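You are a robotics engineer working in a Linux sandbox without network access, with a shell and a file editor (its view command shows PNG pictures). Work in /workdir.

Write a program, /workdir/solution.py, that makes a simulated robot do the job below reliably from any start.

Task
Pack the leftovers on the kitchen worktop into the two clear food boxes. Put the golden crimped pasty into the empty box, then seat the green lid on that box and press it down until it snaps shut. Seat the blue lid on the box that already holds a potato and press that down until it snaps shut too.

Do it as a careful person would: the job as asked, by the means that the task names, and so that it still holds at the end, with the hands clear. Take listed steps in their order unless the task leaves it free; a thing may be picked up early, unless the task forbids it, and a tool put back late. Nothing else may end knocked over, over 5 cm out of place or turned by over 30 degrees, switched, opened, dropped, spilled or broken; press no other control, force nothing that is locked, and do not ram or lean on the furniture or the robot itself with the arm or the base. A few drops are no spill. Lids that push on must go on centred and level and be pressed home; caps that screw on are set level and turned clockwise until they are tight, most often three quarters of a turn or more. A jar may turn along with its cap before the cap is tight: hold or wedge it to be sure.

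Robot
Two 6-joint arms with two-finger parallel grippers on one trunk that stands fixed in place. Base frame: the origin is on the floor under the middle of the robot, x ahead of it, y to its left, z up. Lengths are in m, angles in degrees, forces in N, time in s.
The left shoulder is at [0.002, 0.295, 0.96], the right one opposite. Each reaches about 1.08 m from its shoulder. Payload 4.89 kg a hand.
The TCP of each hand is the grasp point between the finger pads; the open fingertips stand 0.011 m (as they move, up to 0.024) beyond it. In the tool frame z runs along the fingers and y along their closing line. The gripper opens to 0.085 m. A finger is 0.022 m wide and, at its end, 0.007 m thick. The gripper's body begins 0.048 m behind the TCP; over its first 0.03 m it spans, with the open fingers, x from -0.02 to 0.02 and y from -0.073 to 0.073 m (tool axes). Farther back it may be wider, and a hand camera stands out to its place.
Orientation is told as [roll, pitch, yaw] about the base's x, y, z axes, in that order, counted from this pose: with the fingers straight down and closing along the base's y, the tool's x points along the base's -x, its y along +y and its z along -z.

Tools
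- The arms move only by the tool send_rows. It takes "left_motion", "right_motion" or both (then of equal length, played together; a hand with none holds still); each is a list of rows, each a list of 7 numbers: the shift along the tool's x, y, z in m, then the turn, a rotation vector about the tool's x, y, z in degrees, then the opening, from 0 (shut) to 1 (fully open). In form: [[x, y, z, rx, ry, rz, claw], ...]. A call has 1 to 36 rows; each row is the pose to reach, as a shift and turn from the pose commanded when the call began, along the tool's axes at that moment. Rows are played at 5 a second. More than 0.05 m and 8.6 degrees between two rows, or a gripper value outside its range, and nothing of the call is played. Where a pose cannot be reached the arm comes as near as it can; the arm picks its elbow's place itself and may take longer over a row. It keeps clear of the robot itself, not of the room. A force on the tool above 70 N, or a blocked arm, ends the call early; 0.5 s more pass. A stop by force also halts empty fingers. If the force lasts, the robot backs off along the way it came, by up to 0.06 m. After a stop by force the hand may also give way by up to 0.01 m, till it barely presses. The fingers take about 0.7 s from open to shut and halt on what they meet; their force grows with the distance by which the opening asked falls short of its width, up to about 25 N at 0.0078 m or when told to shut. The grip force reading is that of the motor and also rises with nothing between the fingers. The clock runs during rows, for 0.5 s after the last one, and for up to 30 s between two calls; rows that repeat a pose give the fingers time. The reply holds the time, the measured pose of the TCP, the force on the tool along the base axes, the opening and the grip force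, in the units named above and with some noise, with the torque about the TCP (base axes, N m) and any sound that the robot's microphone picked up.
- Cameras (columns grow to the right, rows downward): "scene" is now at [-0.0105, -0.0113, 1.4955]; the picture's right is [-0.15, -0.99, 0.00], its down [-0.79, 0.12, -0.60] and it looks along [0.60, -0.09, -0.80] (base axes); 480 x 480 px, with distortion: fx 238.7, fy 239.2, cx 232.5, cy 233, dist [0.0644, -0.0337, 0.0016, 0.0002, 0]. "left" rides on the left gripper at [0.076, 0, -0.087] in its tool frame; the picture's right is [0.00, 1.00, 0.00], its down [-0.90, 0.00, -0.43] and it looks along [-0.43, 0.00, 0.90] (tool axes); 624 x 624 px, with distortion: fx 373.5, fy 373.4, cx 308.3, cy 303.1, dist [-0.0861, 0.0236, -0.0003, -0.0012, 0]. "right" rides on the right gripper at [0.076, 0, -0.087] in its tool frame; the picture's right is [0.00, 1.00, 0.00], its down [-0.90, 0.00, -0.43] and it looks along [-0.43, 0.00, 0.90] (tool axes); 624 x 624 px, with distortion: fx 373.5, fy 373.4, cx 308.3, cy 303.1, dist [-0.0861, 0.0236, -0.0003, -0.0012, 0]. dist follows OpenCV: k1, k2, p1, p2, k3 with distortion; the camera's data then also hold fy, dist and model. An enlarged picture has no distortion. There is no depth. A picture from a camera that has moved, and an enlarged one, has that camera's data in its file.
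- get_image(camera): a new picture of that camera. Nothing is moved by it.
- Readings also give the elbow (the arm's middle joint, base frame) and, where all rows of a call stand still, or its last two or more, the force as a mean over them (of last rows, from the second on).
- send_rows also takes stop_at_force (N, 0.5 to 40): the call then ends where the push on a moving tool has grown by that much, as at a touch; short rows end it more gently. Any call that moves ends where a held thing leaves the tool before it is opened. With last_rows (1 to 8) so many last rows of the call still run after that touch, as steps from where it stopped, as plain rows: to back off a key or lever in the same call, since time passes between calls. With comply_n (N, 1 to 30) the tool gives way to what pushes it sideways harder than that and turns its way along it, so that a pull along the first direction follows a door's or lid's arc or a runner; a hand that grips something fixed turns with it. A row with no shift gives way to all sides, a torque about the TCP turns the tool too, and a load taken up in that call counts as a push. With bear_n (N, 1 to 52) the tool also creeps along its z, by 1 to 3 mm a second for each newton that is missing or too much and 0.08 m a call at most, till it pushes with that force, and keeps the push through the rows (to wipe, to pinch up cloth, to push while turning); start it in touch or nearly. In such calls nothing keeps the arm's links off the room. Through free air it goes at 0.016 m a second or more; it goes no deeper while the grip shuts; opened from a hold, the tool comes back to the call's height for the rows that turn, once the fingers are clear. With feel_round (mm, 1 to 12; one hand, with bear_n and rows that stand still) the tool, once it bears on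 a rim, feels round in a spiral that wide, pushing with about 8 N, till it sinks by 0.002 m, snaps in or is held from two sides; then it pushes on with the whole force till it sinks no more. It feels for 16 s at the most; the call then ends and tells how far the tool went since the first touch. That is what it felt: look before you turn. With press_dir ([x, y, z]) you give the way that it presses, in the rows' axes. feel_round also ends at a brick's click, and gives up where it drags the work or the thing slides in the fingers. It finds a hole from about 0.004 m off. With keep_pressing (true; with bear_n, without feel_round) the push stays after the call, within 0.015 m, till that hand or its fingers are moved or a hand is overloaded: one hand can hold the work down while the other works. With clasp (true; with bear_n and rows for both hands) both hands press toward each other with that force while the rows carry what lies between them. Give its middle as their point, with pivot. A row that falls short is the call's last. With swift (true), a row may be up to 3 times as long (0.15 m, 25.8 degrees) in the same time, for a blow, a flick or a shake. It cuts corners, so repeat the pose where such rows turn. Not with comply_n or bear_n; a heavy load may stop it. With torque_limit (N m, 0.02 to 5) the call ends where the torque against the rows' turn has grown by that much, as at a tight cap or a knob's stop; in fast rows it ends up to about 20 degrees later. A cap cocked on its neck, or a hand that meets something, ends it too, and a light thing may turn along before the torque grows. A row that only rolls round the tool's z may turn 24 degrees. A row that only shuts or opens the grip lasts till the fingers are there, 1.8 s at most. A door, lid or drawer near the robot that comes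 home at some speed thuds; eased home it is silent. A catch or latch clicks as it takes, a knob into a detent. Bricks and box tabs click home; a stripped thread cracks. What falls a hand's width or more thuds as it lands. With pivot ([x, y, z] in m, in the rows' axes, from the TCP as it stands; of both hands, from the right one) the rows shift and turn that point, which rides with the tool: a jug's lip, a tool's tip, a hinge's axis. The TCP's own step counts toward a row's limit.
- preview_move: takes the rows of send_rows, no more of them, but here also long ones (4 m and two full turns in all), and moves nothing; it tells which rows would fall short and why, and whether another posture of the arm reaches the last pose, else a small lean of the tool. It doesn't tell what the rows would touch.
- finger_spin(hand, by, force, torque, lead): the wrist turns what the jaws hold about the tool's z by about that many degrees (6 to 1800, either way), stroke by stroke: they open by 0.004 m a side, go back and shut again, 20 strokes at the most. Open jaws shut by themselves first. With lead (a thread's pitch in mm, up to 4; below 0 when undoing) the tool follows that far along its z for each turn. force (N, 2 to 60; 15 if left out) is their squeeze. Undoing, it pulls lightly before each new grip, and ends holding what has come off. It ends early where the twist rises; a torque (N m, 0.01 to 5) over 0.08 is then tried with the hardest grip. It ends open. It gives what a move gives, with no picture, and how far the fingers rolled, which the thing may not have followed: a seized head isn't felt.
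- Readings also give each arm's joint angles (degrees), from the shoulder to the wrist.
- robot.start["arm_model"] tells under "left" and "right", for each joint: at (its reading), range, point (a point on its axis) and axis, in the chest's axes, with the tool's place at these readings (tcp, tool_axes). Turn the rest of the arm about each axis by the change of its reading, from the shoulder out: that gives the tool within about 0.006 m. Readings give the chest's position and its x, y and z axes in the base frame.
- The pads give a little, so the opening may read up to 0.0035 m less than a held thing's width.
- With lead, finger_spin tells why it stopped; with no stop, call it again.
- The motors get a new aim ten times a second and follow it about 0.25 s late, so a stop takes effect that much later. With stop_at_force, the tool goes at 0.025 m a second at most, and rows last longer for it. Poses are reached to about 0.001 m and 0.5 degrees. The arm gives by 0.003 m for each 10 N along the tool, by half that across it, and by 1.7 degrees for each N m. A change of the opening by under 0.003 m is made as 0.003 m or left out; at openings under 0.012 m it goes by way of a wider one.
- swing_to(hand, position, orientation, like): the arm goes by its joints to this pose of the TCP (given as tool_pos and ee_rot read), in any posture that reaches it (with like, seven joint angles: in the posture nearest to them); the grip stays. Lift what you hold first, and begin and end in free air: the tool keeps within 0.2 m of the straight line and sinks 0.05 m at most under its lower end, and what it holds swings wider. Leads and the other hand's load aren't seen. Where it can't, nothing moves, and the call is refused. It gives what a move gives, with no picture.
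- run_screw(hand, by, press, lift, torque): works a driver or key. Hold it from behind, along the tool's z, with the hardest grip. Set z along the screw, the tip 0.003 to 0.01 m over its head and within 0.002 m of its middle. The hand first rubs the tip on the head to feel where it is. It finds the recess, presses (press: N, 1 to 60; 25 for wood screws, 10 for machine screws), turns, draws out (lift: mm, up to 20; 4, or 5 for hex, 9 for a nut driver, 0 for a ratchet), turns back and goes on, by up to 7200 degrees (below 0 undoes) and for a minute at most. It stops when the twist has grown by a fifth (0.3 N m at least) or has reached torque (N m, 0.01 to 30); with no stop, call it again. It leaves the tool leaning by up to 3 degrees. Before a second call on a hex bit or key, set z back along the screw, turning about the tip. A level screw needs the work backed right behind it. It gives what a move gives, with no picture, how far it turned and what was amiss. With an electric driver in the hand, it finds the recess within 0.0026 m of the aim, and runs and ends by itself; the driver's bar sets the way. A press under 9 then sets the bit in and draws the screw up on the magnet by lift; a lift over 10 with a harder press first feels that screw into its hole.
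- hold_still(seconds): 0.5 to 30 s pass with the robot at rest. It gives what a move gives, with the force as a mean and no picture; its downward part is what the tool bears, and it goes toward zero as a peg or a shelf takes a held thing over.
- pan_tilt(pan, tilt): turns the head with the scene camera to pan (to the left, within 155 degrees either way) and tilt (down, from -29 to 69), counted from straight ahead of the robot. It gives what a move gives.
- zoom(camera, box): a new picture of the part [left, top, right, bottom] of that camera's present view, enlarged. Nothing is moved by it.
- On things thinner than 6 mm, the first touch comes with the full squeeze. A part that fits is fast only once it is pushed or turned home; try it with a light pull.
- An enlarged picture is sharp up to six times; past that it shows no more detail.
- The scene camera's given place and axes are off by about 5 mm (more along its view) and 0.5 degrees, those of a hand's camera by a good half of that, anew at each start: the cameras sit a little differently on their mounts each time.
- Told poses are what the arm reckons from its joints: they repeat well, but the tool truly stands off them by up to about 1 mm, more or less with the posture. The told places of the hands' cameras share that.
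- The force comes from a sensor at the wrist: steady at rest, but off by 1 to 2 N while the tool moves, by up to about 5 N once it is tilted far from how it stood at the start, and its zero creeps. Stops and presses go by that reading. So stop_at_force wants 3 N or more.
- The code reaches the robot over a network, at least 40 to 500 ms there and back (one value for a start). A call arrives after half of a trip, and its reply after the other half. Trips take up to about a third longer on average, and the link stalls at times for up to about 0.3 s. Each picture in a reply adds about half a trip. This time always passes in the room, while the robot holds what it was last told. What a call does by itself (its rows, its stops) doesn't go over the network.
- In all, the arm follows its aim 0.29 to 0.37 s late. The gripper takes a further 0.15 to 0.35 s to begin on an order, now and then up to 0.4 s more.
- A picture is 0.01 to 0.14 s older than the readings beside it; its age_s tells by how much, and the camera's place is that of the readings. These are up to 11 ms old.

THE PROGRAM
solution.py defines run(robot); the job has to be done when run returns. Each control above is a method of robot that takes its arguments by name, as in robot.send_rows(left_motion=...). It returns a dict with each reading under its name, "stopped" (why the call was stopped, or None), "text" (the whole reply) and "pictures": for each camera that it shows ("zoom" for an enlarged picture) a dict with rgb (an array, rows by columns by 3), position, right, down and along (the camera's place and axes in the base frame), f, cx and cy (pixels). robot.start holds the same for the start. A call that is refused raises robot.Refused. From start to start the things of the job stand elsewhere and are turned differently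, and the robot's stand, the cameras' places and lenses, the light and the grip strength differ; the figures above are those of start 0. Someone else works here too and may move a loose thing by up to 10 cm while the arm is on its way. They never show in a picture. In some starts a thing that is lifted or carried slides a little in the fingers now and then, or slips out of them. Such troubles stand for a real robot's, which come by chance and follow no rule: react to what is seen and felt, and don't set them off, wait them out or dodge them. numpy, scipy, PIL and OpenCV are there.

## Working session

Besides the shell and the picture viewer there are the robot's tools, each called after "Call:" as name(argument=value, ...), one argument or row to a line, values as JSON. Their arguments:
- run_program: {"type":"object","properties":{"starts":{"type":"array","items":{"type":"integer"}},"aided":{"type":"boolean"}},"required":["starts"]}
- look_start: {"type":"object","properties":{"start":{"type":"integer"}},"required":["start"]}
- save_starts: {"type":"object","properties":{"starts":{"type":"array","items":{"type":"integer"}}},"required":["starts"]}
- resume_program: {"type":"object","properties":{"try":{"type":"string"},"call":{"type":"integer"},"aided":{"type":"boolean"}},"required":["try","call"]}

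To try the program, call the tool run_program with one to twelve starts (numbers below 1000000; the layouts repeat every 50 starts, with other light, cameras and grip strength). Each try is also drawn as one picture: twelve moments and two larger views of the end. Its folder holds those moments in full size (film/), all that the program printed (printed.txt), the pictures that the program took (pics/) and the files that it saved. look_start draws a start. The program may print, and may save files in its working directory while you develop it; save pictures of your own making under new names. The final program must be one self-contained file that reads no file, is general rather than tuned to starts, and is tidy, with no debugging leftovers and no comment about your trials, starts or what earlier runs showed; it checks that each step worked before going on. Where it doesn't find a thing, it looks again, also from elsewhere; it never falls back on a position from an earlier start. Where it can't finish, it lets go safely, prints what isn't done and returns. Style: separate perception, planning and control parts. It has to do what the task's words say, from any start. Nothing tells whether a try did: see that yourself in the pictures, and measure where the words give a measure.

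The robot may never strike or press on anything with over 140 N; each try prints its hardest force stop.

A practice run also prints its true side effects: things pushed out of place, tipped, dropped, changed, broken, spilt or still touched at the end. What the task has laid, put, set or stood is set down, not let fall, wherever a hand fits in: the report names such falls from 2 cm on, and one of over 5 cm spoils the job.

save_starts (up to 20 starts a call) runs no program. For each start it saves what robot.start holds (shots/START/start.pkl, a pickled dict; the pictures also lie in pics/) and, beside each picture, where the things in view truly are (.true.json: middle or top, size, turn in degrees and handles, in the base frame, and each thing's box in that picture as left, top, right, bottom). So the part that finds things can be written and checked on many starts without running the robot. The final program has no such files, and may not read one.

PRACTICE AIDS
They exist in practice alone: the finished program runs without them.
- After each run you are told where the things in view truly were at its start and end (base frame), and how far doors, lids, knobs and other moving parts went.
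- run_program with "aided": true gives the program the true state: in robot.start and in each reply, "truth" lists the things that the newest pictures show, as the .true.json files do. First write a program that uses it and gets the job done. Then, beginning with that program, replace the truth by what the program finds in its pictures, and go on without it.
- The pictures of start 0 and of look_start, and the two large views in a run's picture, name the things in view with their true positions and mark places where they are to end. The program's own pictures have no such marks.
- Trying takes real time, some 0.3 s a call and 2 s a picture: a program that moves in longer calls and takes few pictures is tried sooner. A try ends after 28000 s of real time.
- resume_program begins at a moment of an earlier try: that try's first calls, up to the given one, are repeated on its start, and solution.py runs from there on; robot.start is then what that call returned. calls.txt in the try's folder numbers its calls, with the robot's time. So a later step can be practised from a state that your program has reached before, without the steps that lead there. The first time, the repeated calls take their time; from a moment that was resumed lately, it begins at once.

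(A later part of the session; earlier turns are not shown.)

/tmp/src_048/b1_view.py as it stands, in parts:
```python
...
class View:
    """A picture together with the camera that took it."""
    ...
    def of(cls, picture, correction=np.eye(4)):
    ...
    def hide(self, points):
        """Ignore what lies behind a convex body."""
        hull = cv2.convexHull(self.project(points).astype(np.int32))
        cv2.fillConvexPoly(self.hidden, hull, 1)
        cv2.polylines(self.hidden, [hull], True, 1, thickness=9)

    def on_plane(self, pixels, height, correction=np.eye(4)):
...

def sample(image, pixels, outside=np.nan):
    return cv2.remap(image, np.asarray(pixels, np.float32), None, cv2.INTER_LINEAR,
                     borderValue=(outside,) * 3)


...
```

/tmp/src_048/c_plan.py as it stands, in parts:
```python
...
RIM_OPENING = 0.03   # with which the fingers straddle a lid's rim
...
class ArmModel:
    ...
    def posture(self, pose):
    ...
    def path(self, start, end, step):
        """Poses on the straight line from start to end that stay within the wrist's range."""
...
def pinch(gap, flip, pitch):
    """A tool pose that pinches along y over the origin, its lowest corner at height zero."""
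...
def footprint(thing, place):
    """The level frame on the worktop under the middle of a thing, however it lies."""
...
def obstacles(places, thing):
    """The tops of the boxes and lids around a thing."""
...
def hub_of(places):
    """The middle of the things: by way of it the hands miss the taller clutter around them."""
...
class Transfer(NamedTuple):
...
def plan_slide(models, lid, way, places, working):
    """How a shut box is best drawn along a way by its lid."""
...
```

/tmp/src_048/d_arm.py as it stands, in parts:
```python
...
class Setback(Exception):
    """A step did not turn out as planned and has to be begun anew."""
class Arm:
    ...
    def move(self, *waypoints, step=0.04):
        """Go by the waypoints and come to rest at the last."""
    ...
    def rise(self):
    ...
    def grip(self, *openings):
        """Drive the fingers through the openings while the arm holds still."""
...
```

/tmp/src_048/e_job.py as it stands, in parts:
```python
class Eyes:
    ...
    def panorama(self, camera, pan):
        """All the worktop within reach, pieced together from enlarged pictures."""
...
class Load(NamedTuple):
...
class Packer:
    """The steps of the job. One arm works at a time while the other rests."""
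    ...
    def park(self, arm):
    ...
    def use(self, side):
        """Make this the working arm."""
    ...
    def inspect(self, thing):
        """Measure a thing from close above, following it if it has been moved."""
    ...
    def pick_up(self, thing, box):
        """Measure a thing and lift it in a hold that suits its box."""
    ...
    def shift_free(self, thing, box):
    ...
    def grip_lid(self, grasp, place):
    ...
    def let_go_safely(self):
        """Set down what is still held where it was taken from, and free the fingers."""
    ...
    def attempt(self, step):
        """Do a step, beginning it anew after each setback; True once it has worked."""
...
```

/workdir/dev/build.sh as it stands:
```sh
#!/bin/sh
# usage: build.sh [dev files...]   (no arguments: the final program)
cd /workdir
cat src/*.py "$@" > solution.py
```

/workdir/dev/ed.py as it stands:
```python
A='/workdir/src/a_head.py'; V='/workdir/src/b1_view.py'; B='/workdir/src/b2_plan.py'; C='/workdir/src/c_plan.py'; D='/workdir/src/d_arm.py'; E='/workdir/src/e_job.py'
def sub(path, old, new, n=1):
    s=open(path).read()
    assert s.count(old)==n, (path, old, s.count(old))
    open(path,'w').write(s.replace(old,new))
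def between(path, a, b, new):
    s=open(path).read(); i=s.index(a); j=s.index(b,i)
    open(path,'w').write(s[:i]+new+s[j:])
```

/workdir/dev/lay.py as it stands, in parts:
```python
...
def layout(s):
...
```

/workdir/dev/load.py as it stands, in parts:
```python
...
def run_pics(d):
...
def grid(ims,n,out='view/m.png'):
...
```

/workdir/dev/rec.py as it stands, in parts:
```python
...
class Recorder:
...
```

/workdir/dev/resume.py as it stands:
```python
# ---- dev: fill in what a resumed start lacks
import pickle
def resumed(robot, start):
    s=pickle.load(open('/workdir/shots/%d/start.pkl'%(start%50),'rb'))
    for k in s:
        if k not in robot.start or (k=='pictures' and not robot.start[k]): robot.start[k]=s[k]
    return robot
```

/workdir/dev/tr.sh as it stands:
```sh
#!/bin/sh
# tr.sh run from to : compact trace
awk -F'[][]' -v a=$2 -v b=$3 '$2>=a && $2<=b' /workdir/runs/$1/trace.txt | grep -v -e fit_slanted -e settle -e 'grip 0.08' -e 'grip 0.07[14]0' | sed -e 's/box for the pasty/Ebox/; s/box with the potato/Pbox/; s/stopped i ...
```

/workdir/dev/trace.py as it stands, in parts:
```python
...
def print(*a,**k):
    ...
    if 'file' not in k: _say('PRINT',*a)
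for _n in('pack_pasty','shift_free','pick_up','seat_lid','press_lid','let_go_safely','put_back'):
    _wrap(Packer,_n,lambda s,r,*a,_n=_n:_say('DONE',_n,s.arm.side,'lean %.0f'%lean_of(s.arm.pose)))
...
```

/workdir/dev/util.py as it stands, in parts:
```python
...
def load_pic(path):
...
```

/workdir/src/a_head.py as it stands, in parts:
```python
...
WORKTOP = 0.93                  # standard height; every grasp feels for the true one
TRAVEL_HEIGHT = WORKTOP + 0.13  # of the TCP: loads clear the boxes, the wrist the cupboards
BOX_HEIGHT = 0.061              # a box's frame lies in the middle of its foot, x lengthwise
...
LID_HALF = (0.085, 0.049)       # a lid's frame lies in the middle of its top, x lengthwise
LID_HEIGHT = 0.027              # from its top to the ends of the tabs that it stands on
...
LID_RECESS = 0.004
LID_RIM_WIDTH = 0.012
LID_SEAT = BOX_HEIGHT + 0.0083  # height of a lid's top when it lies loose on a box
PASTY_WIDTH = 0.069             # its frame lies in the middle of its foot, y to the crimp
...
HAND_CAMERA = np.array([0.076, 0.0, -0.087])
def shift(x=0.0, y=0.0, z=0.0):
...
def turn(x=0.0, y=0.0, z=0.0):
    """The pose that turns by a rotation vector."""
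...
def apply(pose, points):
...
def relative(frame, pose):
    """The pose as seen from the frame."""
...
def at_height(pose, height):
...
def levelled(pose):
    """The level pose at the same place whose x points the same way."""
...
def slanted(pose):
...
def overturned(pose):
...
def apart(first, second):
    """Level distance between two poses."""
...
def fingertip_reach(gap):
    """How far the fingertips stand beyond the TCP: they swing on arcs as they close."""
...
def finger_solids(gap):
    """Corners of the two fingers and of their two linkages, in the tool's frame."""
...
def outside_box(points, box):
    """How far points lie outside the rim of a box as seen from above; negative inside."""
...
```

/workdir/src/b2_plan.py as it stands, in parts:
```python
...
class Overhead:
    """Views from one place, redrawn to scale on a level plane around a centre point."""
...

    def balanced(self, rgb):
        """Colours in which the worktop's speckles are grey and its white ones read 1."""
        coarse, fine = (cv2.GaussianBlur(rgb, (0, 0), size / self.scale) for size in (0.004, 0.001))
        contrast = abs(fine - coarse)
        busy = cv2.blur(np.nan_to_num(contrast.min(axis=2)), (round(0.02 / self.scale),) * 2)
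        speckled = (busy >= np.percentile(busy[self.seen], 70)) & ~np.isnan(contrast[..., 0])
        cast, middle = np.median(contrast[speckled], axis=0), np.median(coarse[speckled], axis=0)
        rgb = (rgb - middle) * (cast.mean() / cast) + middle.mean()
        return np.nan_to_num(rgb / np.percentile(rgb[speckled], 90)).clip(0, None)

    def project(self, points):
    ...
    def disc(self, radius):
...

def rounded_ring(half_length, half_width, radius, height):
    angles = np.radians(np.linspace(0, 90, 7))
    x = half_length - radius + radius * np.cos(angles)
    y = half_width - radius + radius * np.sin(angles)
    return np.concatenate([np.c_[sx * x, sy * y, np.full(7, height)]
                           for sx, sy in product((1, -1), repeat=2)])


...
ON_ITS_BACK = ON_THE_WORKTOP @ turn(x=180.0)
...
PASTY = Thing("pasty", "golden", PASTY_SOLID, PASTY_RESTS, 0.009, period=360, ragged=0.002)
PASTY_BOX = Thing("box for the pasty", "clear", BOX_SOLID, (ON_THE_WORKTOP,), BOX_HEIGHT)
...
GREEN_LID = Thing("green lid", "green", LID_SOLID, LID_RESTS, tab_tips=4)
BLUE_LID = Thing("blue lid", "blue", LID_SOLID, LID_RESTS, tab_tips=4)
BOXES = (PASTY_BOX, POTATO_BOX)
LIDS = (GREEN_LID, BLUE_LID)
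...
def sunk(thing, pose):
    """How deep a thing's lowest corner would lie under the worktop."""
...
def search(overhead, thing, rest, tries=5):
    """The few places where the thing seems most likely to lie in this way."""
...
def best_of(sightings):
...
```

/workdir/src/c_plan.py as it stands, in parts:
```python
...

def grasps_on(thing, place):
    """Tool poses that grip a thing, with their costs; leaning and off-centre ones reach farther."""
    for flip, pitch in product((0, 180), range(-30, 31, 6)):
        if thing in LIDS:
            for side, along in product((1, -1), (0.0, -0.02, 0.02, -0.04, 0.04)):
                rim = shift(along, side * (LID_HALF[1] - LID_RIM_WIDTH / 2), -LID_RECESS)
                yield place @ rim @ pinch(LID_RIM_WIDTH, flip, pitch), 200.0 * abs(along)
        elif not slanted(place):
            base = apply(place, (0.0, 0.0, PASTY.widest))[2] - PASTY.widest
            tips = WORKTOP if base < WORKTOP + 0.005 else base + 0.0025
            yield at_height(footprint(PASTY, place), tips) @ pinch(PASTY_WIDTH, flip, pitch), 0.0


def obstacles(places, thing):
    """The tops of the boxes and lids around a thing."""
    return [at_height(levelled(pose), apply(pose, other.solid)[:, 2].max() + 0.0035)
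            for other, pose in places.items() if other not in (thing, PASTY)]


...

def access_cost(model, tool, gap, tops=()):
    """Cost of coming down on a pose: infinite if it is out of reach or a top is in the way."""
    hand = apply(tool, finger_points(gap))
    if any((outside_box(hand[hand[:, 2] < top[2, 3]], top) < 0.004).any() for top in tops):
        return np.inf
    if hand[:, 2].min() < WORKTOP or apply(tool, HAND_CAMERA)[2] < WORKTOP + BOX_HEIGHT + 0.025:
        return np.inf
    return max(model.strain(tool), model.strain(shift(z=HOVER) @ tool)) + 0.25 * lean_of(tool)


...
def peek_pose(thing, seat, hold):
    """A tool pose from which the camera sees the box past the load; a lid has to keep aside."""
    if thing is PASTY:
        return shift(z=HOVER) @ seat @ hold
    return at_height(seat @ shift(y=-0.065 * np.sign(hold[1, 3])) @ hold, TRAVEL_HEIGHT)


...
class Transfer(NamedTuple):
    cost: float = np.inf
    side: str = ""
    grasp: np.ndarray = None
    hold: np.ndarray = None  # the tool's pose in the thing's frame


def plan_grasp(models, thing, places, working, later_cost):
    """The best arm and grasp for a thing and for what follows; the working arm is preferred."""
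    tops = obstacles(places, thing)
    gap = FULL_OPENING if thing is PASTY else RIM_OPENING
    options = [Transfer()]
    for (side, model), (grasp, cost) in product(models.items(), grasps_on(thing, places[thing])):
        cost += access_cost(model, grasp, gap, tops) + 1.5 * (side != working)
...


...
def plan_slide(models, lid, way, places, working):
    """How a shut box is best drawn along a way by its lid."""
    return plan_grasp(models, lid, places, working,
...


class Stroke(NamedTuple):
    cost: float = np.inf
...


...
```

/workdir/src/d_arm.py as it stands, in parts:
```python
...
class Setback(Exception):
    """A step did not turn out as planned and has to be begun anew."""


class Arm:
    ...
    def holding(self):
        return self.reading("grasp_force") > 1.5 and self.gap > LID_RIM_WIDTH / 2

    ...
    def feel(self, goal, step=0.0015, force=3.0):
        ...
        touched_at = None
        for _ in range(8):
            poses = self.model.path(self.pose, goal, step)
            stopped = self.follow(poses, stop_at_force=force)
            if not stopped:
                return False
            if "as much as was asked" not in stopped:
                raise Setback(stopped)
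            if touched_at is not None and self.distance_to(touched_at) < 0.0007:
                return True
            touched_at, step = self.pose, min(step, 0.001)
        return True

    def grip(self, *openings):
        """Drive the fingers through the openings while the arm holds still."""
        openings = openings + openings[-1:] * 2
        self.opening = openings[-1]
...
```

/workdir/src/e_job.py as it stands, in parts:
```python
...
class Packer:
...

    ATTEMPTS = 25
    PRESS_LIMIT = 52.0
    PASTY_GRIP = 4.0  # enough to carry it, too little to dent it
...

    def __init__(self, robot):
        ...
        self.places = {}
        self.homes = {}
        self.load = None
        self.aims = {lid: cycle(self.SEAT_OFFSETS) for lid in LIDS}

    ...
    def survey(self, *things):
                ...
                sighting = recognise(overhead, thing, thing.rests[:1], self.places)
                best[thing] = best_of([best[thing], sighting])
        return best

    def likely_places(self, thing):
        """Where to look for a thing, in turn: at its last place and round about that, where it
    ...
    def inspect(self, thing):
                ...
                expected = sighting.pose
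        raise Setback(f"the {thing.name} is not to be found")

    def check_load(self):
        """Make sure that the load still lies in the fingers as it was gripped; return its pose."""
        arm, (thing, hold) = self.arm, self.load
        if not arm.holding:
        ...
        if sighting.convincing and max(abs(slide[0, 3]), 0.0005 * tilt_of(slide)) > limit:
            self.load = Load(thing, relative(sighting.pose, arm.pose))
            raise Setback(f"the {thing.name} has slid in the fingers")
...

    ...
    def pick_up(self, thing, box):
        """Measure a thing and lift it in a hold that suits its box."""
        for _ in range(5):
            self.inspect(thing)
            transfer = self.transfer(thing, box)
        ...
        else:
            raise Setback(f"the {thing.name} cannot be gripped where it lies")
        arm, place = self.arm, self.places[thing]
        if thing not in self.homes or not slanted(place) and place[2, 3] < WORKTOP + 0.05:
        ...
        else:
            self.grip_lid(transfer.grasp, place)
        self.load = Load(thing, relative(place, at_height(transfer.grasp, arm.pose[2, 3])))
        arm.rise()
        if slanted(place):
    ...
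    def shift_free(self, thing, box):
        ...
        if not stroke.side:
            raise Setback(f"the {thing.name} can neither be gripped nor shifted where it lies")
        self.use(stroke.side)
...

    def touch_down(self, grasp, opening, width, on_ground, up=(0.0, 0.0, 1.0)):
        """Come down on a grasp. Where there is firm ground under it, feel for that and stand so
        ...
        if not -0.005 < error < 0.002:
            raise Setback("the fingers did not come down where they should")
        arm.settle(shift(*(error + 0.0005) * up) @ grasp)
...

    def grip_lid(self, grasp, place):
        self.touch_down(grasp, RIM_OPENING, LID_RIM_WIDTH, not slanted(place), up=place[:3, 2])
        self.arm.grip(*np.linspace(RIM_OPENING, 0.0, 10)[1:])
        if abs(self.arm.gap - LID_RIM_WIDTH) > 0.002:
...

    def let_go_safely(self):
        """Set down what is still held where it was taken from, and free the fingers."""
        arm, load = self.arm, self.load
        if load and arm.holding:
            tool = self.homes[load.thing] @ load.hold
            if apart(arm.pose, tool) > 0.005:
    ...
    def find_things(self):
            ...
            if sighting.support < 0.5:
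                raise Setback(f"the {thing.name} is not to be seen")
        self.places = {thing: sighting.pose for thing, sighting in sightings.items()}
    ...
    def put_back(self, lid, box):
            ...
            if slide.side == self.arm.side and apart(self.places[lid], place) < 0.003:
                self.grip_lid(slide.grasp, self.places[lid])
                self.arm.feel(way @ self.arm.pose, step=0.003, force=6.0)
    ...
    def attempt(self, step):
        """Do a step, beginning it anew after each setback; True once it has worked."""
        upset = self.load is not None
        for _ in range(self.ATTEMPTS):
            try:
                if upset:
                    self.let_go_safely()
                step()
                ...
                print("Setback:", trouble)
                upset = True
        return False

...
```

View /tmp/m.png

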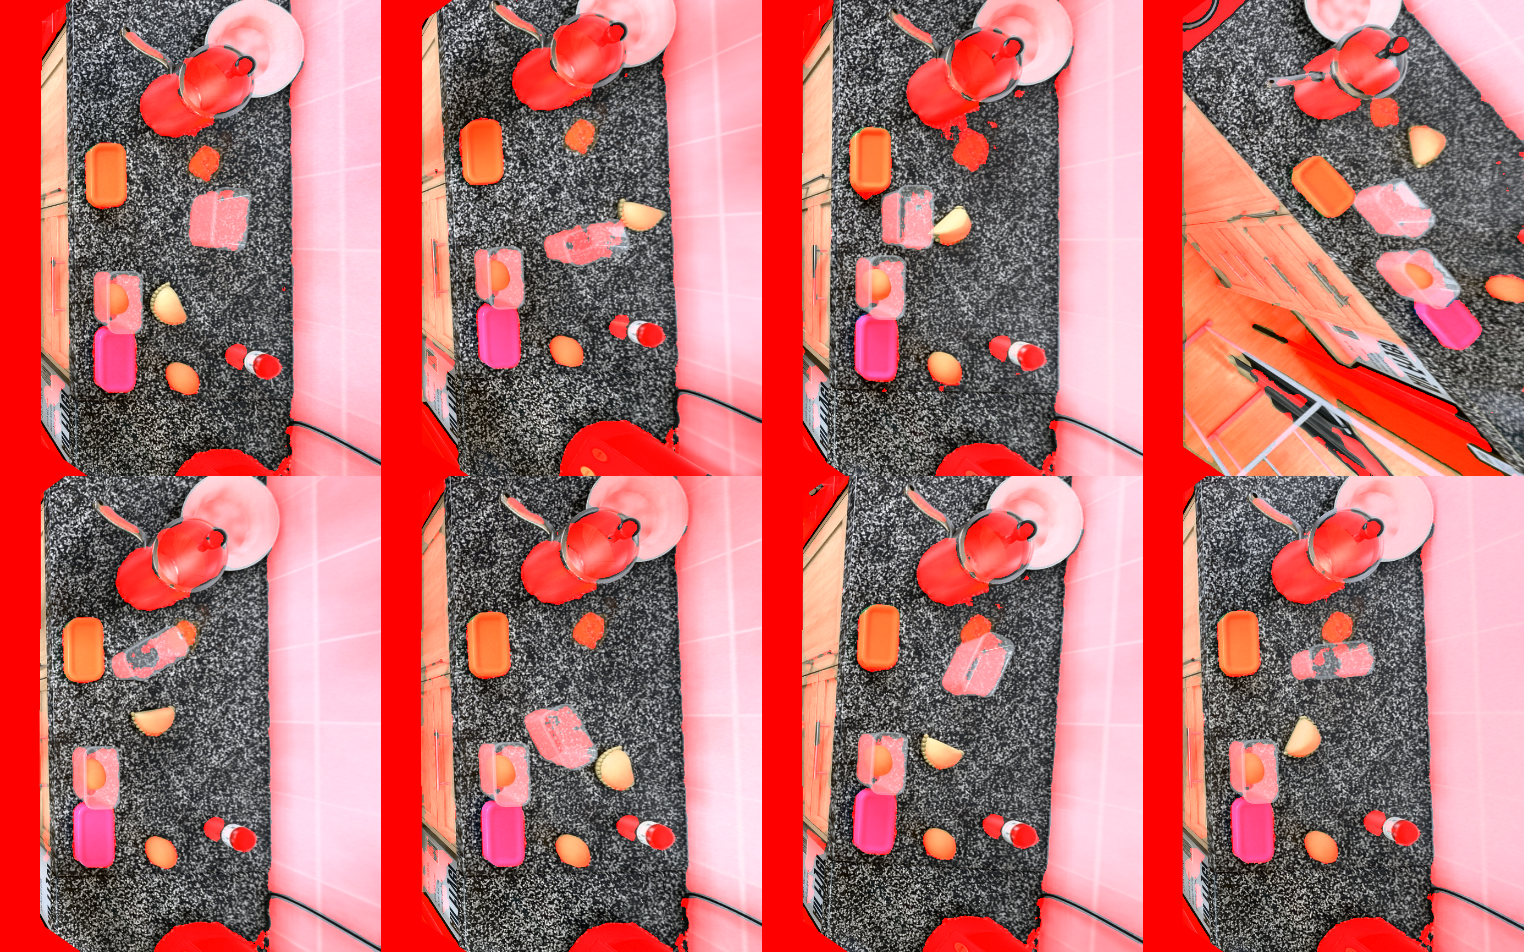

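```bash
cd /workdir && python3 - <<'E'
import sys; sys.path.insert(0,'dev')
from ed import *
# ---- perception
sub(B,'''    def balanced(self, rgb):
        """Colours in which the worktop's speckles are grey and its white ones read 1."""
        coarse, fine = (cv2.GaussianBlur(rgb, (0, 0), size / self.scale) for size in (0.004, 0.001))
        contrast = abs(fine - coarse)
''','''    def speckles(self, rgb):
        """The picture without the worktop's speckles, and their contrast."""
        coarse, fine = (cv2.GaussianBlur(rgb, (0, 0), size / self.scale) for size in (0.004, 0.001))
        return coarse, abs(fine - coarse)

    def balanced(self, rgb):
        """Colours in which the worktop's speckles are grey and its white ones read 1."""
        coarse, contrast = self.speckles(rgb)
''')
sub(B,'''def rounded_ring(''','''class BareWorktop:
    """Where the worktop's speckles show, or nothing but the things of the job hides them."""

    def __init__(self, overhead, places):
        contrast = overhead.speckles(overhead.rgb)[1].min(axis=2)
        busy = cv2.medianBlur(np.uint8(np.clip(1000 * contrast, 0, 255)), 15)
        bare = np.uint8(busy > 0.28 * np.percentile(busy[overhead.seen], 85))
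        for thing, place in places.items():
            cover(bare, overhead.project(apply(place, thing.solid)))
        bare = cv2.morphologyEx(bare, cv2.MORPH_CLOSE, overhead.disc(0.005))
        inside, outside = (cv2.distanceTransform(part, cv2.DIST_L2, 3) for part in (bare, 1 - bare))
        self.corner, self.scale = overhead.corner, overhead.scale
        self.distances = (inside - outside) * overhead.scale

    def margin(self, points):
        """How far the ground under the points keeps from clutter and edges; negative beyond."""
        return sample(self.distances, (points[None, :, :2] - self.corner) / self.scale, -0.1).min()


def rounded_ring(''')
sub(V,'''        hull = cv2.convexHull(self.project(points).astype(np.int32))
        cv2.fillConvexPoly(self.hidden, hull, 1)
        cv2.polylines(self.hidden, [hull], True, 1, thickness=9)
''','''        cover(self.hidden, self.project(points))
''')
sub(V,'''def sample(image''','''def cover(mask, pixels):
    """Mark all that lies between the pixels, and a little more."""
    hull = cv2.convexHull(pixels.astype(np.int32))
    cv2.fillConvexPoly(mask, hull, 1)
    cv2.polylines(mask, [hull], True, 1, thickness=9)


def sample(image''')
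# ---- planning
between(C,"def grasps_on(","def obstacles(",'''def by_the_tab(end, flip, pitch):
    """A hold on one of the tabs of a lid that lies on its back."""
    tab = turn(x=180.0) @ shift(end * (LID_HALF[0] - 0.001), 0.0, 0.01)
    return tab @ turn(z=90.0) @ pinch(0.0, flip, pitch)


def backed(lid, grasp, places):
    """Whether a lid has firm ground under a grasp, so that a touch there does not tip it."""
    if sunk(lid, places[lid]) > -0.01:
        return not slanted(places[lid])
    tips = apply(grasp, [(0.0, 0.0, fingertip_reach(LID_RIM_WIDTH))])
    overhang = min(outside_box(tips, places[box])[0] for box in BOXES)
    return overhang < (0.0 if slanted(places[lid]) else 0.008)


def grasps_on(thing, places):
    """Tool poses that grip a thing, with their costs; leaning and off-centre ones reach farther."""
    place = places[thing]
    for flip, pitch in product((0, 180), range(-30, 31, 6)):
        if thing in LIDS and overturned(place):
            yield from ((place @ by_the_tab(end, flip, pitch), 0.0) for end in (1, -1))
        elif thing in LIDS:
            for side, along in product((1, -1), (0.0, -0.02, 0.02, -0.04, 0.04)):
                rim = shift(along, side * (LID_HALF[1] - LID_RIM_WIDTH / 2), -LID_RECESS)
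                grasp = place @ rim @ pinch(LID_RIM_WIDTH, flip, pitch)
                yield grasp, 200.0 * abs(along) + 15.0 * (not backed(thing, grasp, places))
        elif not slanted(place):
            base = apply(place, (0.0, 0.0, PASTY.widest))[2] - PASTY.widest
            tips = WORKTOP if base < WORKTOP + 0.005 else base + 0.0025
            yield at_height(footprint(PASTY, place), tips) @ pinch(PASTY_WIDTH, flip, pitch), 0.0


''')
sub(C,"grasps_on(thing, places[thing]))","grasps_on(thing, places))")
sub(C,'''def access_cost(''','''def in_the_way(tops, points, margin):
    return any((outside_box(points[points[:, 2] < top[2, 3]], top) < margin).any() for top in tops)


def access_cost(''')
sub(C,'''    if any((outside_box(hand[hand[:, 2] < top[2, 3]], top) < 0.004).any() for top in tops):
''','''    if in_the_way(tops, hand, 0.004):
''')
sub(C,'''    """How a shut box is best drawn along a way by its lid."""''','''    """How a lid, alone or with its box, is best gripped to be taken along a way."""''')
sub(C,'''class Stroke(NamedTuple):''','''def turning_over(lid, hold, count):
    """Poses, seen from where it lay on its back, of a lid that is turned about its length just
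    clear of the worktop, till it will tip over onto the same spot."""
    way, poses = np.sign(hold[1, 2]), []
    for part in np.linspace(0.0, 1.0, count):
        pose = shift(y=-way * part * LID_HALF[1]) @ turn(x=way * part * 114.0)
        poses.append(shift(z=-sunk(lid, ON_ITS_BACK @ pose) - 0.003) @ pose)
    return np.array(poses)


@cache
def ways_to_turn(lid):
    """The holds that begin with the camera on top, with the tool's poses and the points swept."""
    wrist = [rounded_ring(0.04, 0.04, 0.04, -back)[::3] for back in np.arange(0.08, 0.27, 0.03)]
    camera = HAND_CAMERA + list(product((-0.022, 0.022), repeat=3))
    hand = np.concatenate([*finger_solids(RIM_OPENING), *wrist, camera])
    ways = []
    for end, (flip, pitch) in product((1, -1), ((0, 62.0), (180, -62.0))):
        hold = by_the_tab(end, flip, pitch)
        poses, body = turning_over(lid, hold, 5), np.r_[lid.solid, apply(hold, hand)]
        swept = np.concatenate([apply(pose, body) for pose in poses])
        ways.append((hold, poses[::2] @ hold, swept))
    return ways


def plan_turn(models, lid, place, places, worktop, margin):
    """The best arm and hold to turn over a lid that lies on its back at that place."""
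    tops, options = obstacles(places, lid), [Transfer()]
    corners = apply(place, lid.solid)
    if slanted(place) or in_the_way(tops, corners, margin) or worktop.margin(corners) < margin + 0.02:
        return Transfer()
    for hold, tools, swept in ways_to_turn(lid):
        tools, swept = place @ tools, apply(place, swept)
        low = swept[swept[:, 2] < WORKTOP + BOX_HEIGHT]
        if in_the_way(tops, swept - (0.0, 0.0, 0.005), margin) or worktop.margin(low) < margin:
            continue
        crowding = 100.0 * max(0.0, 0.05 - worktop.margin(swept))
        for side, model in models.items():
            if all(model.posture(tool).height > WORKTOP + 0.11 + margin for tool in tools):
                cost = crowding + max(map(model.strain, tools))
                options.append(Transfer(cost, side, place @ hold, hold))
    return min(options, key=lambda option: option.cost)


def plan_clearing(models, lid, places, worktop, working):
    """Where to take a lid that lies on its back, to have room for turning it over, and how."""
    lying = at_height(levelled(places[lid]), 0.0) @ ON_ITS_BACK
    middle, steps = (hub_of(places) - lying)[:2, 3], np.arange(-0.3, 0.31, 0.03)
    spots = [shift(*middle + (x, y)) @ lying @ turn(z=yaw)
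             for x, y, yaw in product(steps, steps, range(-90, 90, 12))]
    costs = np.array([plan_turn(models, lid, spot, places, worktop, 0.02).cost for spot in spots])
    for best in np.argsort(costs + [5.0 * apart(spot, lying) for spot in spots])[:20]:
        way = spots[best] @ np.linalg.inv(places[lid])
        carry = plan_slide(models, lid, way, places, working)
        if np.isfinite(costs[best] + carry.cost):
            return spots[best], carry._replace(cost=costs[best] + 5.0)
    return None, Transfer()


class Stroke(NamedTuple):''')
sub(C,'''    return at_height(seat @ shift(y=-0.065 * np.sign(hold[1, 3])) @ hold, TRAVEL_HEIGHT)''','''    return seat @ shift(y=-0.065 * np.sign(hold[1, 3]), z=LID_HEIGHT + 0.005) @ hold''')
E
cat > dev/t30.py <<'E'
from lay import *
import time
ims=[]
for run in sys.argv[2:]:
    s=int(run.split('start')[1]); ms,P,R,st=layout(s)
    M=run_pics('/workdir/runs/'+run)
    o=Overhead([View.of(load_pic(m['file'])) for m in M[:3]],(0.72,0,WORKTOP+.02),(.52,.65),.0015)
    import re
    Q={}
    for l,th in zip([l for l in open(f'/workdir/runs/{run}/trace.txt') if ' see ' in l],(PASTY,*BOXES,*LIDS)):
        g=re.search(r'\[(\S+) (\S+) (\S+) y(\S+) t',l); Q[th]=shift(*[float(g[i]) for i in(1,2,3)])@turn(z=float(g[4]))
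    w=BareWorktop(o,Q); im=np.clip(o.rgb*170,0,255).astype(np.uint8).copy(); im[w.distances<0,0]=255
    out=run
    for lid,col in zip(LIDS,((0,255,0),(0,200,255))):
        p=dict(P); p[lid]=at_height(levelled(P[PASTY]),0)@ON_ITS_BACK
        if lid is BLUE_LID: p[GREEN_LID]=P[PASTY_BOX]@shift(z=LID_SEAT)
        t=time.time(); spot,c=plan_clearing(ms,lid,p,w,'right'); out+=' | %.1f %s %.1fs'%(c.cost,c.side,time.time()-t)
        if spot is not None:
            k=plan_turn(ms,lid,spot,p,w,.02)
            for hold,tools,sw in ways_to_turn(lid):
                if hold is k.hold:
                    out+=' '+k.side+str([tuple(np.round(ms[k.side].posture(spot@t),2).tolist()) for t in tools[::2]])+' cam %.2f'%apply(k.grasp,HAND_CAMERA)[2]
                    for u,v in (apply(spot,sw)[:,:2]-o.corner)/o.scale: cv2.circle(im,(int(u),int(v)),2,col,-1)
    print(out); ims.append(cv2.resize(im,None,fx=.5,fy=.5))
grid(ims,4,sys.argv[1])
E
cd dev; export OMP_NUM_THREADS=1; python3 t30.py /tmp/a.png 048_start{0,2,4,6} & python3 t30.py /tmp/b.png 048_start{9,16,17} 047_start13; wait; python3 -c "
import cv2,numpy as np; cv2.imwrite('/tmp/m.png',np.vstack([cv2.imread('/tmp/a.png'),cv2.imread('/tmp/b.png')]))"
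```

```text
048_start0 | 6.9 right 1.7s right[(9.98, 0.09, 1.14, -41.42), (40.04, 0.13, 1.14, -93.32)] cam 1.07 | 6.8 right 1.7s right[(-0.61, 0.07, 1.14, -43.14), (28.73, 0.11, 1.14, -94.42)] cam 1.07
048_start2 | 7.4 left 1.4s right[(37.79, 0.19, 1.15, 31.2), (-4.3, 0.43, 1.15, 96.96)] cam 1.07 | 7.2 left 1.6s left[(-21.96, 0.04, 1.14, 43.85), (-50.28, 0.08, 1.14, 93.7)] cam 1.07
048_start4 | 7.1 right 1.5s left[(-51.67, 0.06, 1.14, -43.07), (-19.82, 0.23, 1.15, -98.38)] cam 1.07 | 7.0 right 1.4s left[(-49.2, 0.09, 1.14, -46.25), (-16.24, 0.23, 1.16, -104.05)] cam 1.07
048_start6 | 7.7 right 1.4s left[(-46.36, 0.06, 1.13, -48.78), (-14.89, 0.19, 1.16, -104.6)] cam 1.07 | 6.6 right 1.5s right[(38.77, 0.17, 1.15, 30.31), (-1.48, 0.42, 1.14, 92.4)] cam 1.07
048_start9 | 7.1 right 1.9s right[(11.74, 0.03, 1.14, -46.17), (39.56, 0.06, 1.14, -95.77)] cam 1.07 | 6.8 right 1.8s right[(10.91, 0.02, 1.14, -45.08), (38.46, 0.06, 1.14, -93.99)] cam 1.07
048_start16 | 6.6 right 1.9s left[(-5.66, 0.2, 1.15, 35.51), (-41.49, 0.26, 1.14, 94.04)] cam 1.07 | 6.7 right 2.0s left[(-6.11, 0.17, 1.15, 35.98), (-40.56, 0.24, 1.14, 92.54)] cam 1.07
048_start17 | 6.7 right 1.9s left[(-3.36, 0.19, 1.14, 39.52), (-38.16, 0.22, 1.15, 98.34)] cam 1.07 | 6.7 right 2.0s left[(-3.86, 0.19, 1.14, 40.1), (-38.49, 0.21, 1.15, 98.87)] cam 1.07
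047_start13 | 11.4 right 1.4s left[(-18.78, 0.04, 1.12, 56.56), (-46.19, 0.01, 1.16, 106.28)] cam 1.07 | 10.6 right 1.5s left[(-18.95, 0.05, 1.12, 56.84), (-46.57, 0.01, 1.16, 106.86)] cam 1.07
```

View /tmp/m.png

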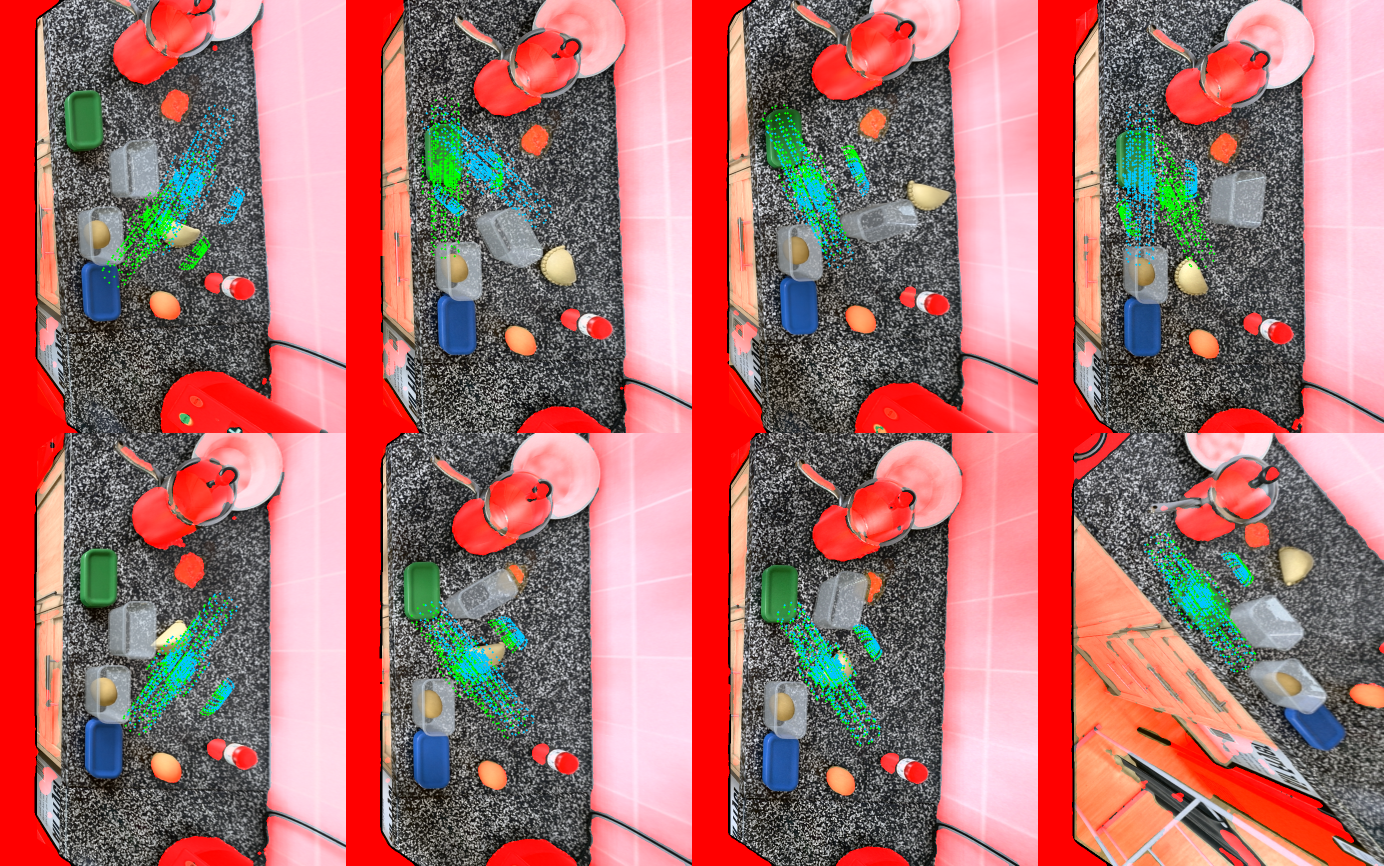

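```bash
cd /workdir && python3 - <<'E'
import sys; sys.path.insert(0,'dev')
from ed import *
between(C,"@cache\ndef ways_to_turn","class Stroke(",'''@cache
def ways_to_turn(lid):
    """The holds that begin with the camera on top, with the tool's poses and the points swept."""
    wrist = [rounded_ring(0.04, 0.04, 0.04, -back)[::3] for back in np.arange(0.08, 0.27, 0.03)]
    camera = HAND_CAMERA + list(product((-0.022, 0.022), repeat=3))
    hand = np.concatenate([*finger_solids(RIM_OPENING), *wrist, camera])
    ways = []
    for end, (flip, pitch) in product((1, -1), ((0, 62.0), (180, -62.0))):
        hold = by_the_tab(end, flip, pitch)
        poses = turning_over(lid, hold, 5)
        body = np.concatenate([lid.solid, lid.solid * (0.3, 1.0, 1.0), apply(hold, hand)])
        ways.append((hold, poses[::2] @ hold, np.concatenate([apply(at, body) for at in poses])))
    return ways


def plan_turn(models, lid, places, worktop, margin):
    """The best arm and hold to turn over a lid where it lies on its back."""
    place, tops, options = places[lid], obstacles(places, lid), [Transfer()]
    corners = apply(place, lid.solid)
    room = worktop.margin(corners)
    if slanted(place) or sunk(lid, place) < -0.01 or room < margin + 0.02:
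        return Transfer()
    for hold, tools, swept in ways_to_turn(lid):
        tools, swept = place @ tools, apply(place, swept)
        low = swept[swept[:, 2] < WORKTOP + BOX_HEIGHT]
        if in_the_way(tops, swept - (0.0, 0.0, 0.005), margin) or worktop.margin(low) < margin:
            continue
        crowding = 100.0 * max(0.0, 0.05 - worktop.margin(swept)) + 40.0 * max(0.0, 0.09 - room)
        for side, model in models.items():
            cost = crowding + max(map(model.strain, tools))
            if cost < 14.0 - 300.0 * margin:
                options.append(Transfer(cost, side, place @ hold, hold))
    return min(options, key=lambda option: option.cost)


def plan_clearing(models, lid, places, worktop, working):
    """Where to take a lid that lies on its back, to have room for turning it over, and how."""
    lying = at_height(levelled(places[lid]), 0.0) @ ON_ITS_BACK
    middle, steps = (hub_of(places) - lying)[:2, 3], np.arange(-0.3, 0.31, 0.03)
    spots = [shift(*middle + (x, y)) @ lying @ turn(z=yaw)
             for x, y, yaw in product(steps, steps, range(-90, 90, 12))]
    costs = [plan_turn(models, lid, {**places, lid: spot}, worktop, 0.02).cost
             + 5.0 * apart(spot, lying) for spot in spots]
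    for best in np.argsort(costs)[:20]:
        carry = plan_slide(models, lid, spots[best] @ np.linalg.inv(places[lid]), places, working)
        if np.isfinite(costs[best] + carry.cost):
            return spots[best], carry
    return None, Transfer()


''')
sub(D,'''    """A step did not turn out as planned and has to be begun anew."""
''','''    """A step did not turn out as planned; the graver that is, the less often it is begun anew."""

    def __init__(self, reason, gravity=1):
        super().__init__(reason)
        self.gravity = gravity
''')
sub(D,"self.gap > LID_RIM_WIDTH / 2","self.gap > 0.0005")
sub(E,'''    hold: np.ndarray

''','''    hold: np.ndarray    # the tool's pose in its frame
    refuge: np.ndarray  # where it can be set down

''')
sub(E,"    ATTEMPTS = 25\n","    PATIENCE = 30\n")
sub(E,"        self.homes = {}\n","        self.homes = {}\n        self.worktop = None\n")
sub(E,'''                best[thing] = best_of([best[thing], sighting])
''','''                best[thing] = best_of([best[thing], sighting])
            if camera == "scene" and pan == 0 and not self.places:
                self.worktop = BareWorktop(overhead, {thing: best[thing].pose for thing in things})
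''')
sub(E,"arm, (thing, hold) = self.arm, self.load","arm, (thing, hold, _) = self.arm, self.load")
sub(E,"self.load = Load(thing, relative(sighting.pose, arm.pose))","self.load = self.load._replace(hold=relative(sighting.pose, arm.pose))")
sub(E,'is not to be found")','is not to be found", gravity=10)')
sub(E,'is not to be seen")','is not to be seen", gravity=10)')
sub(E,'''raise Setback(f"the {thing.name} can neither be gripped nor shifted where it lies")''','''raise Setback(f"the {thing.name} can neither be gripped nor shifted", gravity=10)''')
sub(E,'where they should")','where they should", gravity=3)')
between(E,"        for _ in range(5):\n            self.inspect(thing)","        arm, place = self.arm, self.places[thing]",'''        for _ in range(8):
            self.inspect(thing)
            if thing in LIDS and overturned(self.places[thing]):
                self.turn_over(thing)
                continue
            transfer = self.transfer(thing, box)
            if transfer.side == self.arm.side:
                break
            if transfer.side:
                self.use(transfer.side)
            else:
                self.shift_free(thing, box)
        else:
            raise Setback(f"the {thing.name} cannot be gripped where it lies", gravity=10)
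''')
sub(E,'''            self.grip_lid(transfer.grasp, place)
        self.load = Load(thing, relative(place, at_height(transfer.grasp, arm.pose[2, 3])))
''','''            self.grip_rim(thing, transfer.grasp)
        hold = relative(place, at_height(transfer.grasp, arm.pose[2, 3]))
        self.load = Load(thing, hold, self.homes[thing])
''')
sub(E,'''    def touch_down(''','''    def turn_over(self, lid):
        """Right a lid that lies on its back, if there is room for that where it lies."""
        turning = plan_turn(self.models, lid, self.places, self.worktop, 0.01)
        if not turning.side:
            self.take_into_the_open(lid)
            return
        self.use(turning.side)
        self.grip_tab(lid, turning.grasp)
        tools = self.places[lid] @ turning_over(lid, turning.hold, 25) @ turning.hold
        self.arm.move(*tools)
        self.arm.grip(0.005, 0.01, 0.015)
        self.arm.move(tools[-1] @ shift(z=-0.07), step=0.004)

    def take_into_the_open(self, lid):
        spot, carry = plan_clearing(self.models, lid, self.places, self.worktop, self.arm.side)
        if not carry.side:
            raise Setback(f"there is no room to turn the {lid.name} over", gravity=10)
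        self.use(carry.side)
        self.grip_tab(lid, carry.grasp)
        self.load = Load(lid, carry.hold, spot)
        self.arm.rise()
        self.set_down()

    def touch_down(''')
sub(E,'''    def grip_lid(self, grasp, place):
        self.touch_down(grasp, RIM_OPENING, LID_RIM_WIDTH, not slanted(place), up=place[:3, 2])
''','''    def grip_tab(self, lid, grasp):
        self.touch_down(grasp, 0.022, 0.0, on_ground=False, up=-self.places[lid][:3, 2])
        self.arm.grip(*np.linspace(0.018, 0.0, 5))
        if not self.arm.holding:
            raise Setback("the fingers missed the lid's tab", gravity=3)

    def grip_rim(self, lid, grasp):
        firm = backed(lid, grasp, self.places)
        self.touch_down(grasp, RIM_OPENING, LID_RIM_WIDTH, firm, up=self.places[lid][:3, 2])
''')
sub(E,"self.grip_lid(slide.grasp, self.places[lid])","self.grip_rim(lid, slide.grasp)")
sub(E,'''    def let_go_safely(self):
        """Set down what is still held where it was taken from, and free the fingers."""''','''    def set_down(self):
        """Lay what is still held on the worktop, and free the fingers."""''')
sub(E,"tool = self.homes[load.thing] @ load.hold","tool = load.refuge @ load.hold")
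sub(E,"self.let_go_safely()","self.set_down()")
sub(E,'''        upset = self.load is not None
        for _ in range(self.ATTEMPTS):
''','''        upset, patience = self.load is not None, self.PATIENCE
        while patience > 0:
''')
sub(E,'''                upset = True
''','''                upset, patience = True, patience - getattr(trouble, "gravity", 3)
''')
sub('dev/trace.py',"'let_go_safely'","'set_down','turn_over'")
E
cat > dev/e11.py <<'E'
# ---- dev: resumed lid step only, places seeded
def run(robot):
    global R
    resumed(robot,START); R=Recorder(robot); p=Packer(R); p.PATIENCE=9
    side=min(p.arms,key=lambda s:p.arms[s].pose[2,3]); p.arm=p.arms[side]
    p.places={t:shift(x,y)@turn(z=a)@t.rests[k] for t,(x,y,a,k) in zip((PASTY,*BOXES,*LIDS),SEED)}
    if MAP:
        p.park(p.arm); p.worktop=BareWorktop(p.eyes.panorama('scene',0),p.places)
    lid=LIDS[WHICH]; box=BOXES[WHICH]
    p.attempt(lambda:p.pick_up(lid,box))
E
cat > /tmp/cfg.py <<'E'
START,MAP,WHICH=6,1,1
SEED=[(.777,-.045,100,0),(.783,-.048,-84,0),(.508,.165,-91,0),(.783,-.048,-84,1),(.639,.148,-99,2)]
E
dev/build.sh dev/rec.py dev/trace.py dev/resume.py /tmp/cfg.py dev/e11.py
```

```text
(no output)
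```

Call:
resume_program(
  try="048_start6",
  call=159,
  aided=true,
)

```text
start 6: the program ran to its end; ended at 565 s after 65 calls; force stops 0; side effects: food box/cap is still touched; picture: runs/049_start6/film.png
truly, at the start (base frame, m): pasty middle [0.667, 0.193, 0.947], turned 66.0 degrees; food box middle [0.778, -0.051, 0.96], turned -85.0 degrees; food box middle [0.508, 0.165, 0.96], turned -91.0 degrees; baking potato middle [0.508, 0.165, 0.959], turned -91.0 degrees; lid middle [0.494, -0.175, 0.948], turned -91.0 degrees; lid middle [0.52, 0.335, 0.948], turned -91.0 degrees
truly, at the end (base frame, m): pasty middle [0.777, -0.045, 0.963], turned 100.0 degrees; food box middle [0.783, -0.048, 0.96], turned -84.0 degrees; food box middle [0.508, 0.165, 0.96], turned -91.0 degrees; lid middle [0.585, -0.013, 0.974], turned -142.0 degrees; baking potato middle [0.508, 0.165, 0.959], turned -91.0 degrees; lid middle [0.783, -0.048, 0.989], turned -85.0 degrees; top north units drawer middle [0.669, 0.159, 0.805], slid to 0.0 (shut 0.0, open 0.475); second north units drawer middle [0.669, 0.159, 0.655], slid to 0.0 (shut 0.0, open 0.475); baking potato middle [0.7, 0.382, 0.954], turned -91.0 degrees; saucepan lid middle [0.688, -0.376, 1.045], turned -151.0 degrees; saucepan middle [0.616, -0.417, 0.979], turned -151.0 degrees; dial middle [0.88, 0.33, 0.978], turned to 0.0 degrees (shut 0.0, open 355.0)
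truly, parts that move: third cooker-side wall cupboard cupboard door turns from 0 (shut) to 94 (open) degrees: 0 at the start, 0 to 0 on the way, 0 at the end; top north units drawer slides from 0 (shut) to 475 (open) mm: 0 at the start, 0 to 0 on the way, 0 at the end; dial turns from 0 (shut) to 355 (open) degrees: 0 at the start, 0 to 0 on the way, 0 at the end; second north units drawer slides from 0 (shut) to 475 (open) mm: 0 at the start, 0 to 0 on the way, 0 at the end; pressure cooker stop button slides from 0 (shut) to 3 (open) mm: -0 at the start, -0 to -0 on the way, -0 at the end; third north units drawer slides from 0 (shut) to 475 (open) mm: 0 at the start, 0 to 0 on the way, 0 at the end; pressure cooker lid catch slides from 0 (shut) to 20 (open) mm: 0 at the start, 0 to 0 on the way, 0 at the end; pressure cooker start button slides from 0 (shut) to 3 (open) mm: -0 at the start, -0 to -0 on the way, -0 at the end
  [26] STOP stopped in row 11 (left hand): the held thing left the tool; the commanded pose is now the
Setback: stopped in row 11 (left hand): the held thing left the tool; the commanded pose is now the measured one
```

```bash
cd /workdir; r=$(ls runs | tail -1); echo $r; dev/tr.sh $r 0 200
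```

```text
049_start6
[17] see blue lid 1.00/1.00 [0.6383 0.1476 y104.0 t180.0] TRUE [0.639, 0.148, 0.938] y-99.0 t180
[19] feel False [ 1.2 -0.1 -0. ] z 0.9897 gap 0.0219 g 0.2
[20] feel False [-1.1  0.4 -0.2] z 0.9640 gap 0.0219 g 0.0
[24] grip 0.0000 z 0.9650 gap 0.0036 g 17.1
[26] PRINT   [26] STOP  11 (left hand): the held thing left the tool
[26] PRINT Setback:  11 (left hand): the held thing left the tool
[27] grip 0.0120 z 1.0597 gap 0.0117 g 0.0
[27] DONE set_down left lean 0
[30] see blue lid 0.53/0.53 [0.5887 -0.0116 y-45.0 t180.0] TRUE [0.639, 0.148, 0.938] y-99.0 t180
[32] see blue lid 1.00/1.00 [0.5891 -0.0115 y0.0 t180.0] TRUE [0.639, 0.148, 0.938] y-99.0 t180
[45] feel False [-0.1  0.2  0.1] z 0.9864 gap 0.0219 g 0.0
[46] feel False [-0.1 -0.6 -0.1] z 0.9607 gap 0.0219 g 0.0
[50] grip 0.0000 z 0.9607 gap 0.0036 g 16.6
[52] grip 0.0150 z 0.9874 gap 0.0147 g 0.0
[53] DONE turn_over right lean 52
[56] see blue lid 0.91/1.00 [0.5852 -0.0135 0.9570 y37.8] TRUE [0.585, -0.013, 0.948] y-142.0 t0
[58] feel False [ 0.4 -0.4  0.3] z 1.0025 gap 0.0300 g 0.0
[60] feel True [ 0.2 -0.   7.1] z 0.9763 gap 0.0303 g 0.4
[64] grip 0.0000 z 0.9782 gap 0.0120 g 20.8
[65] DONE pick_up right lean 0
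```

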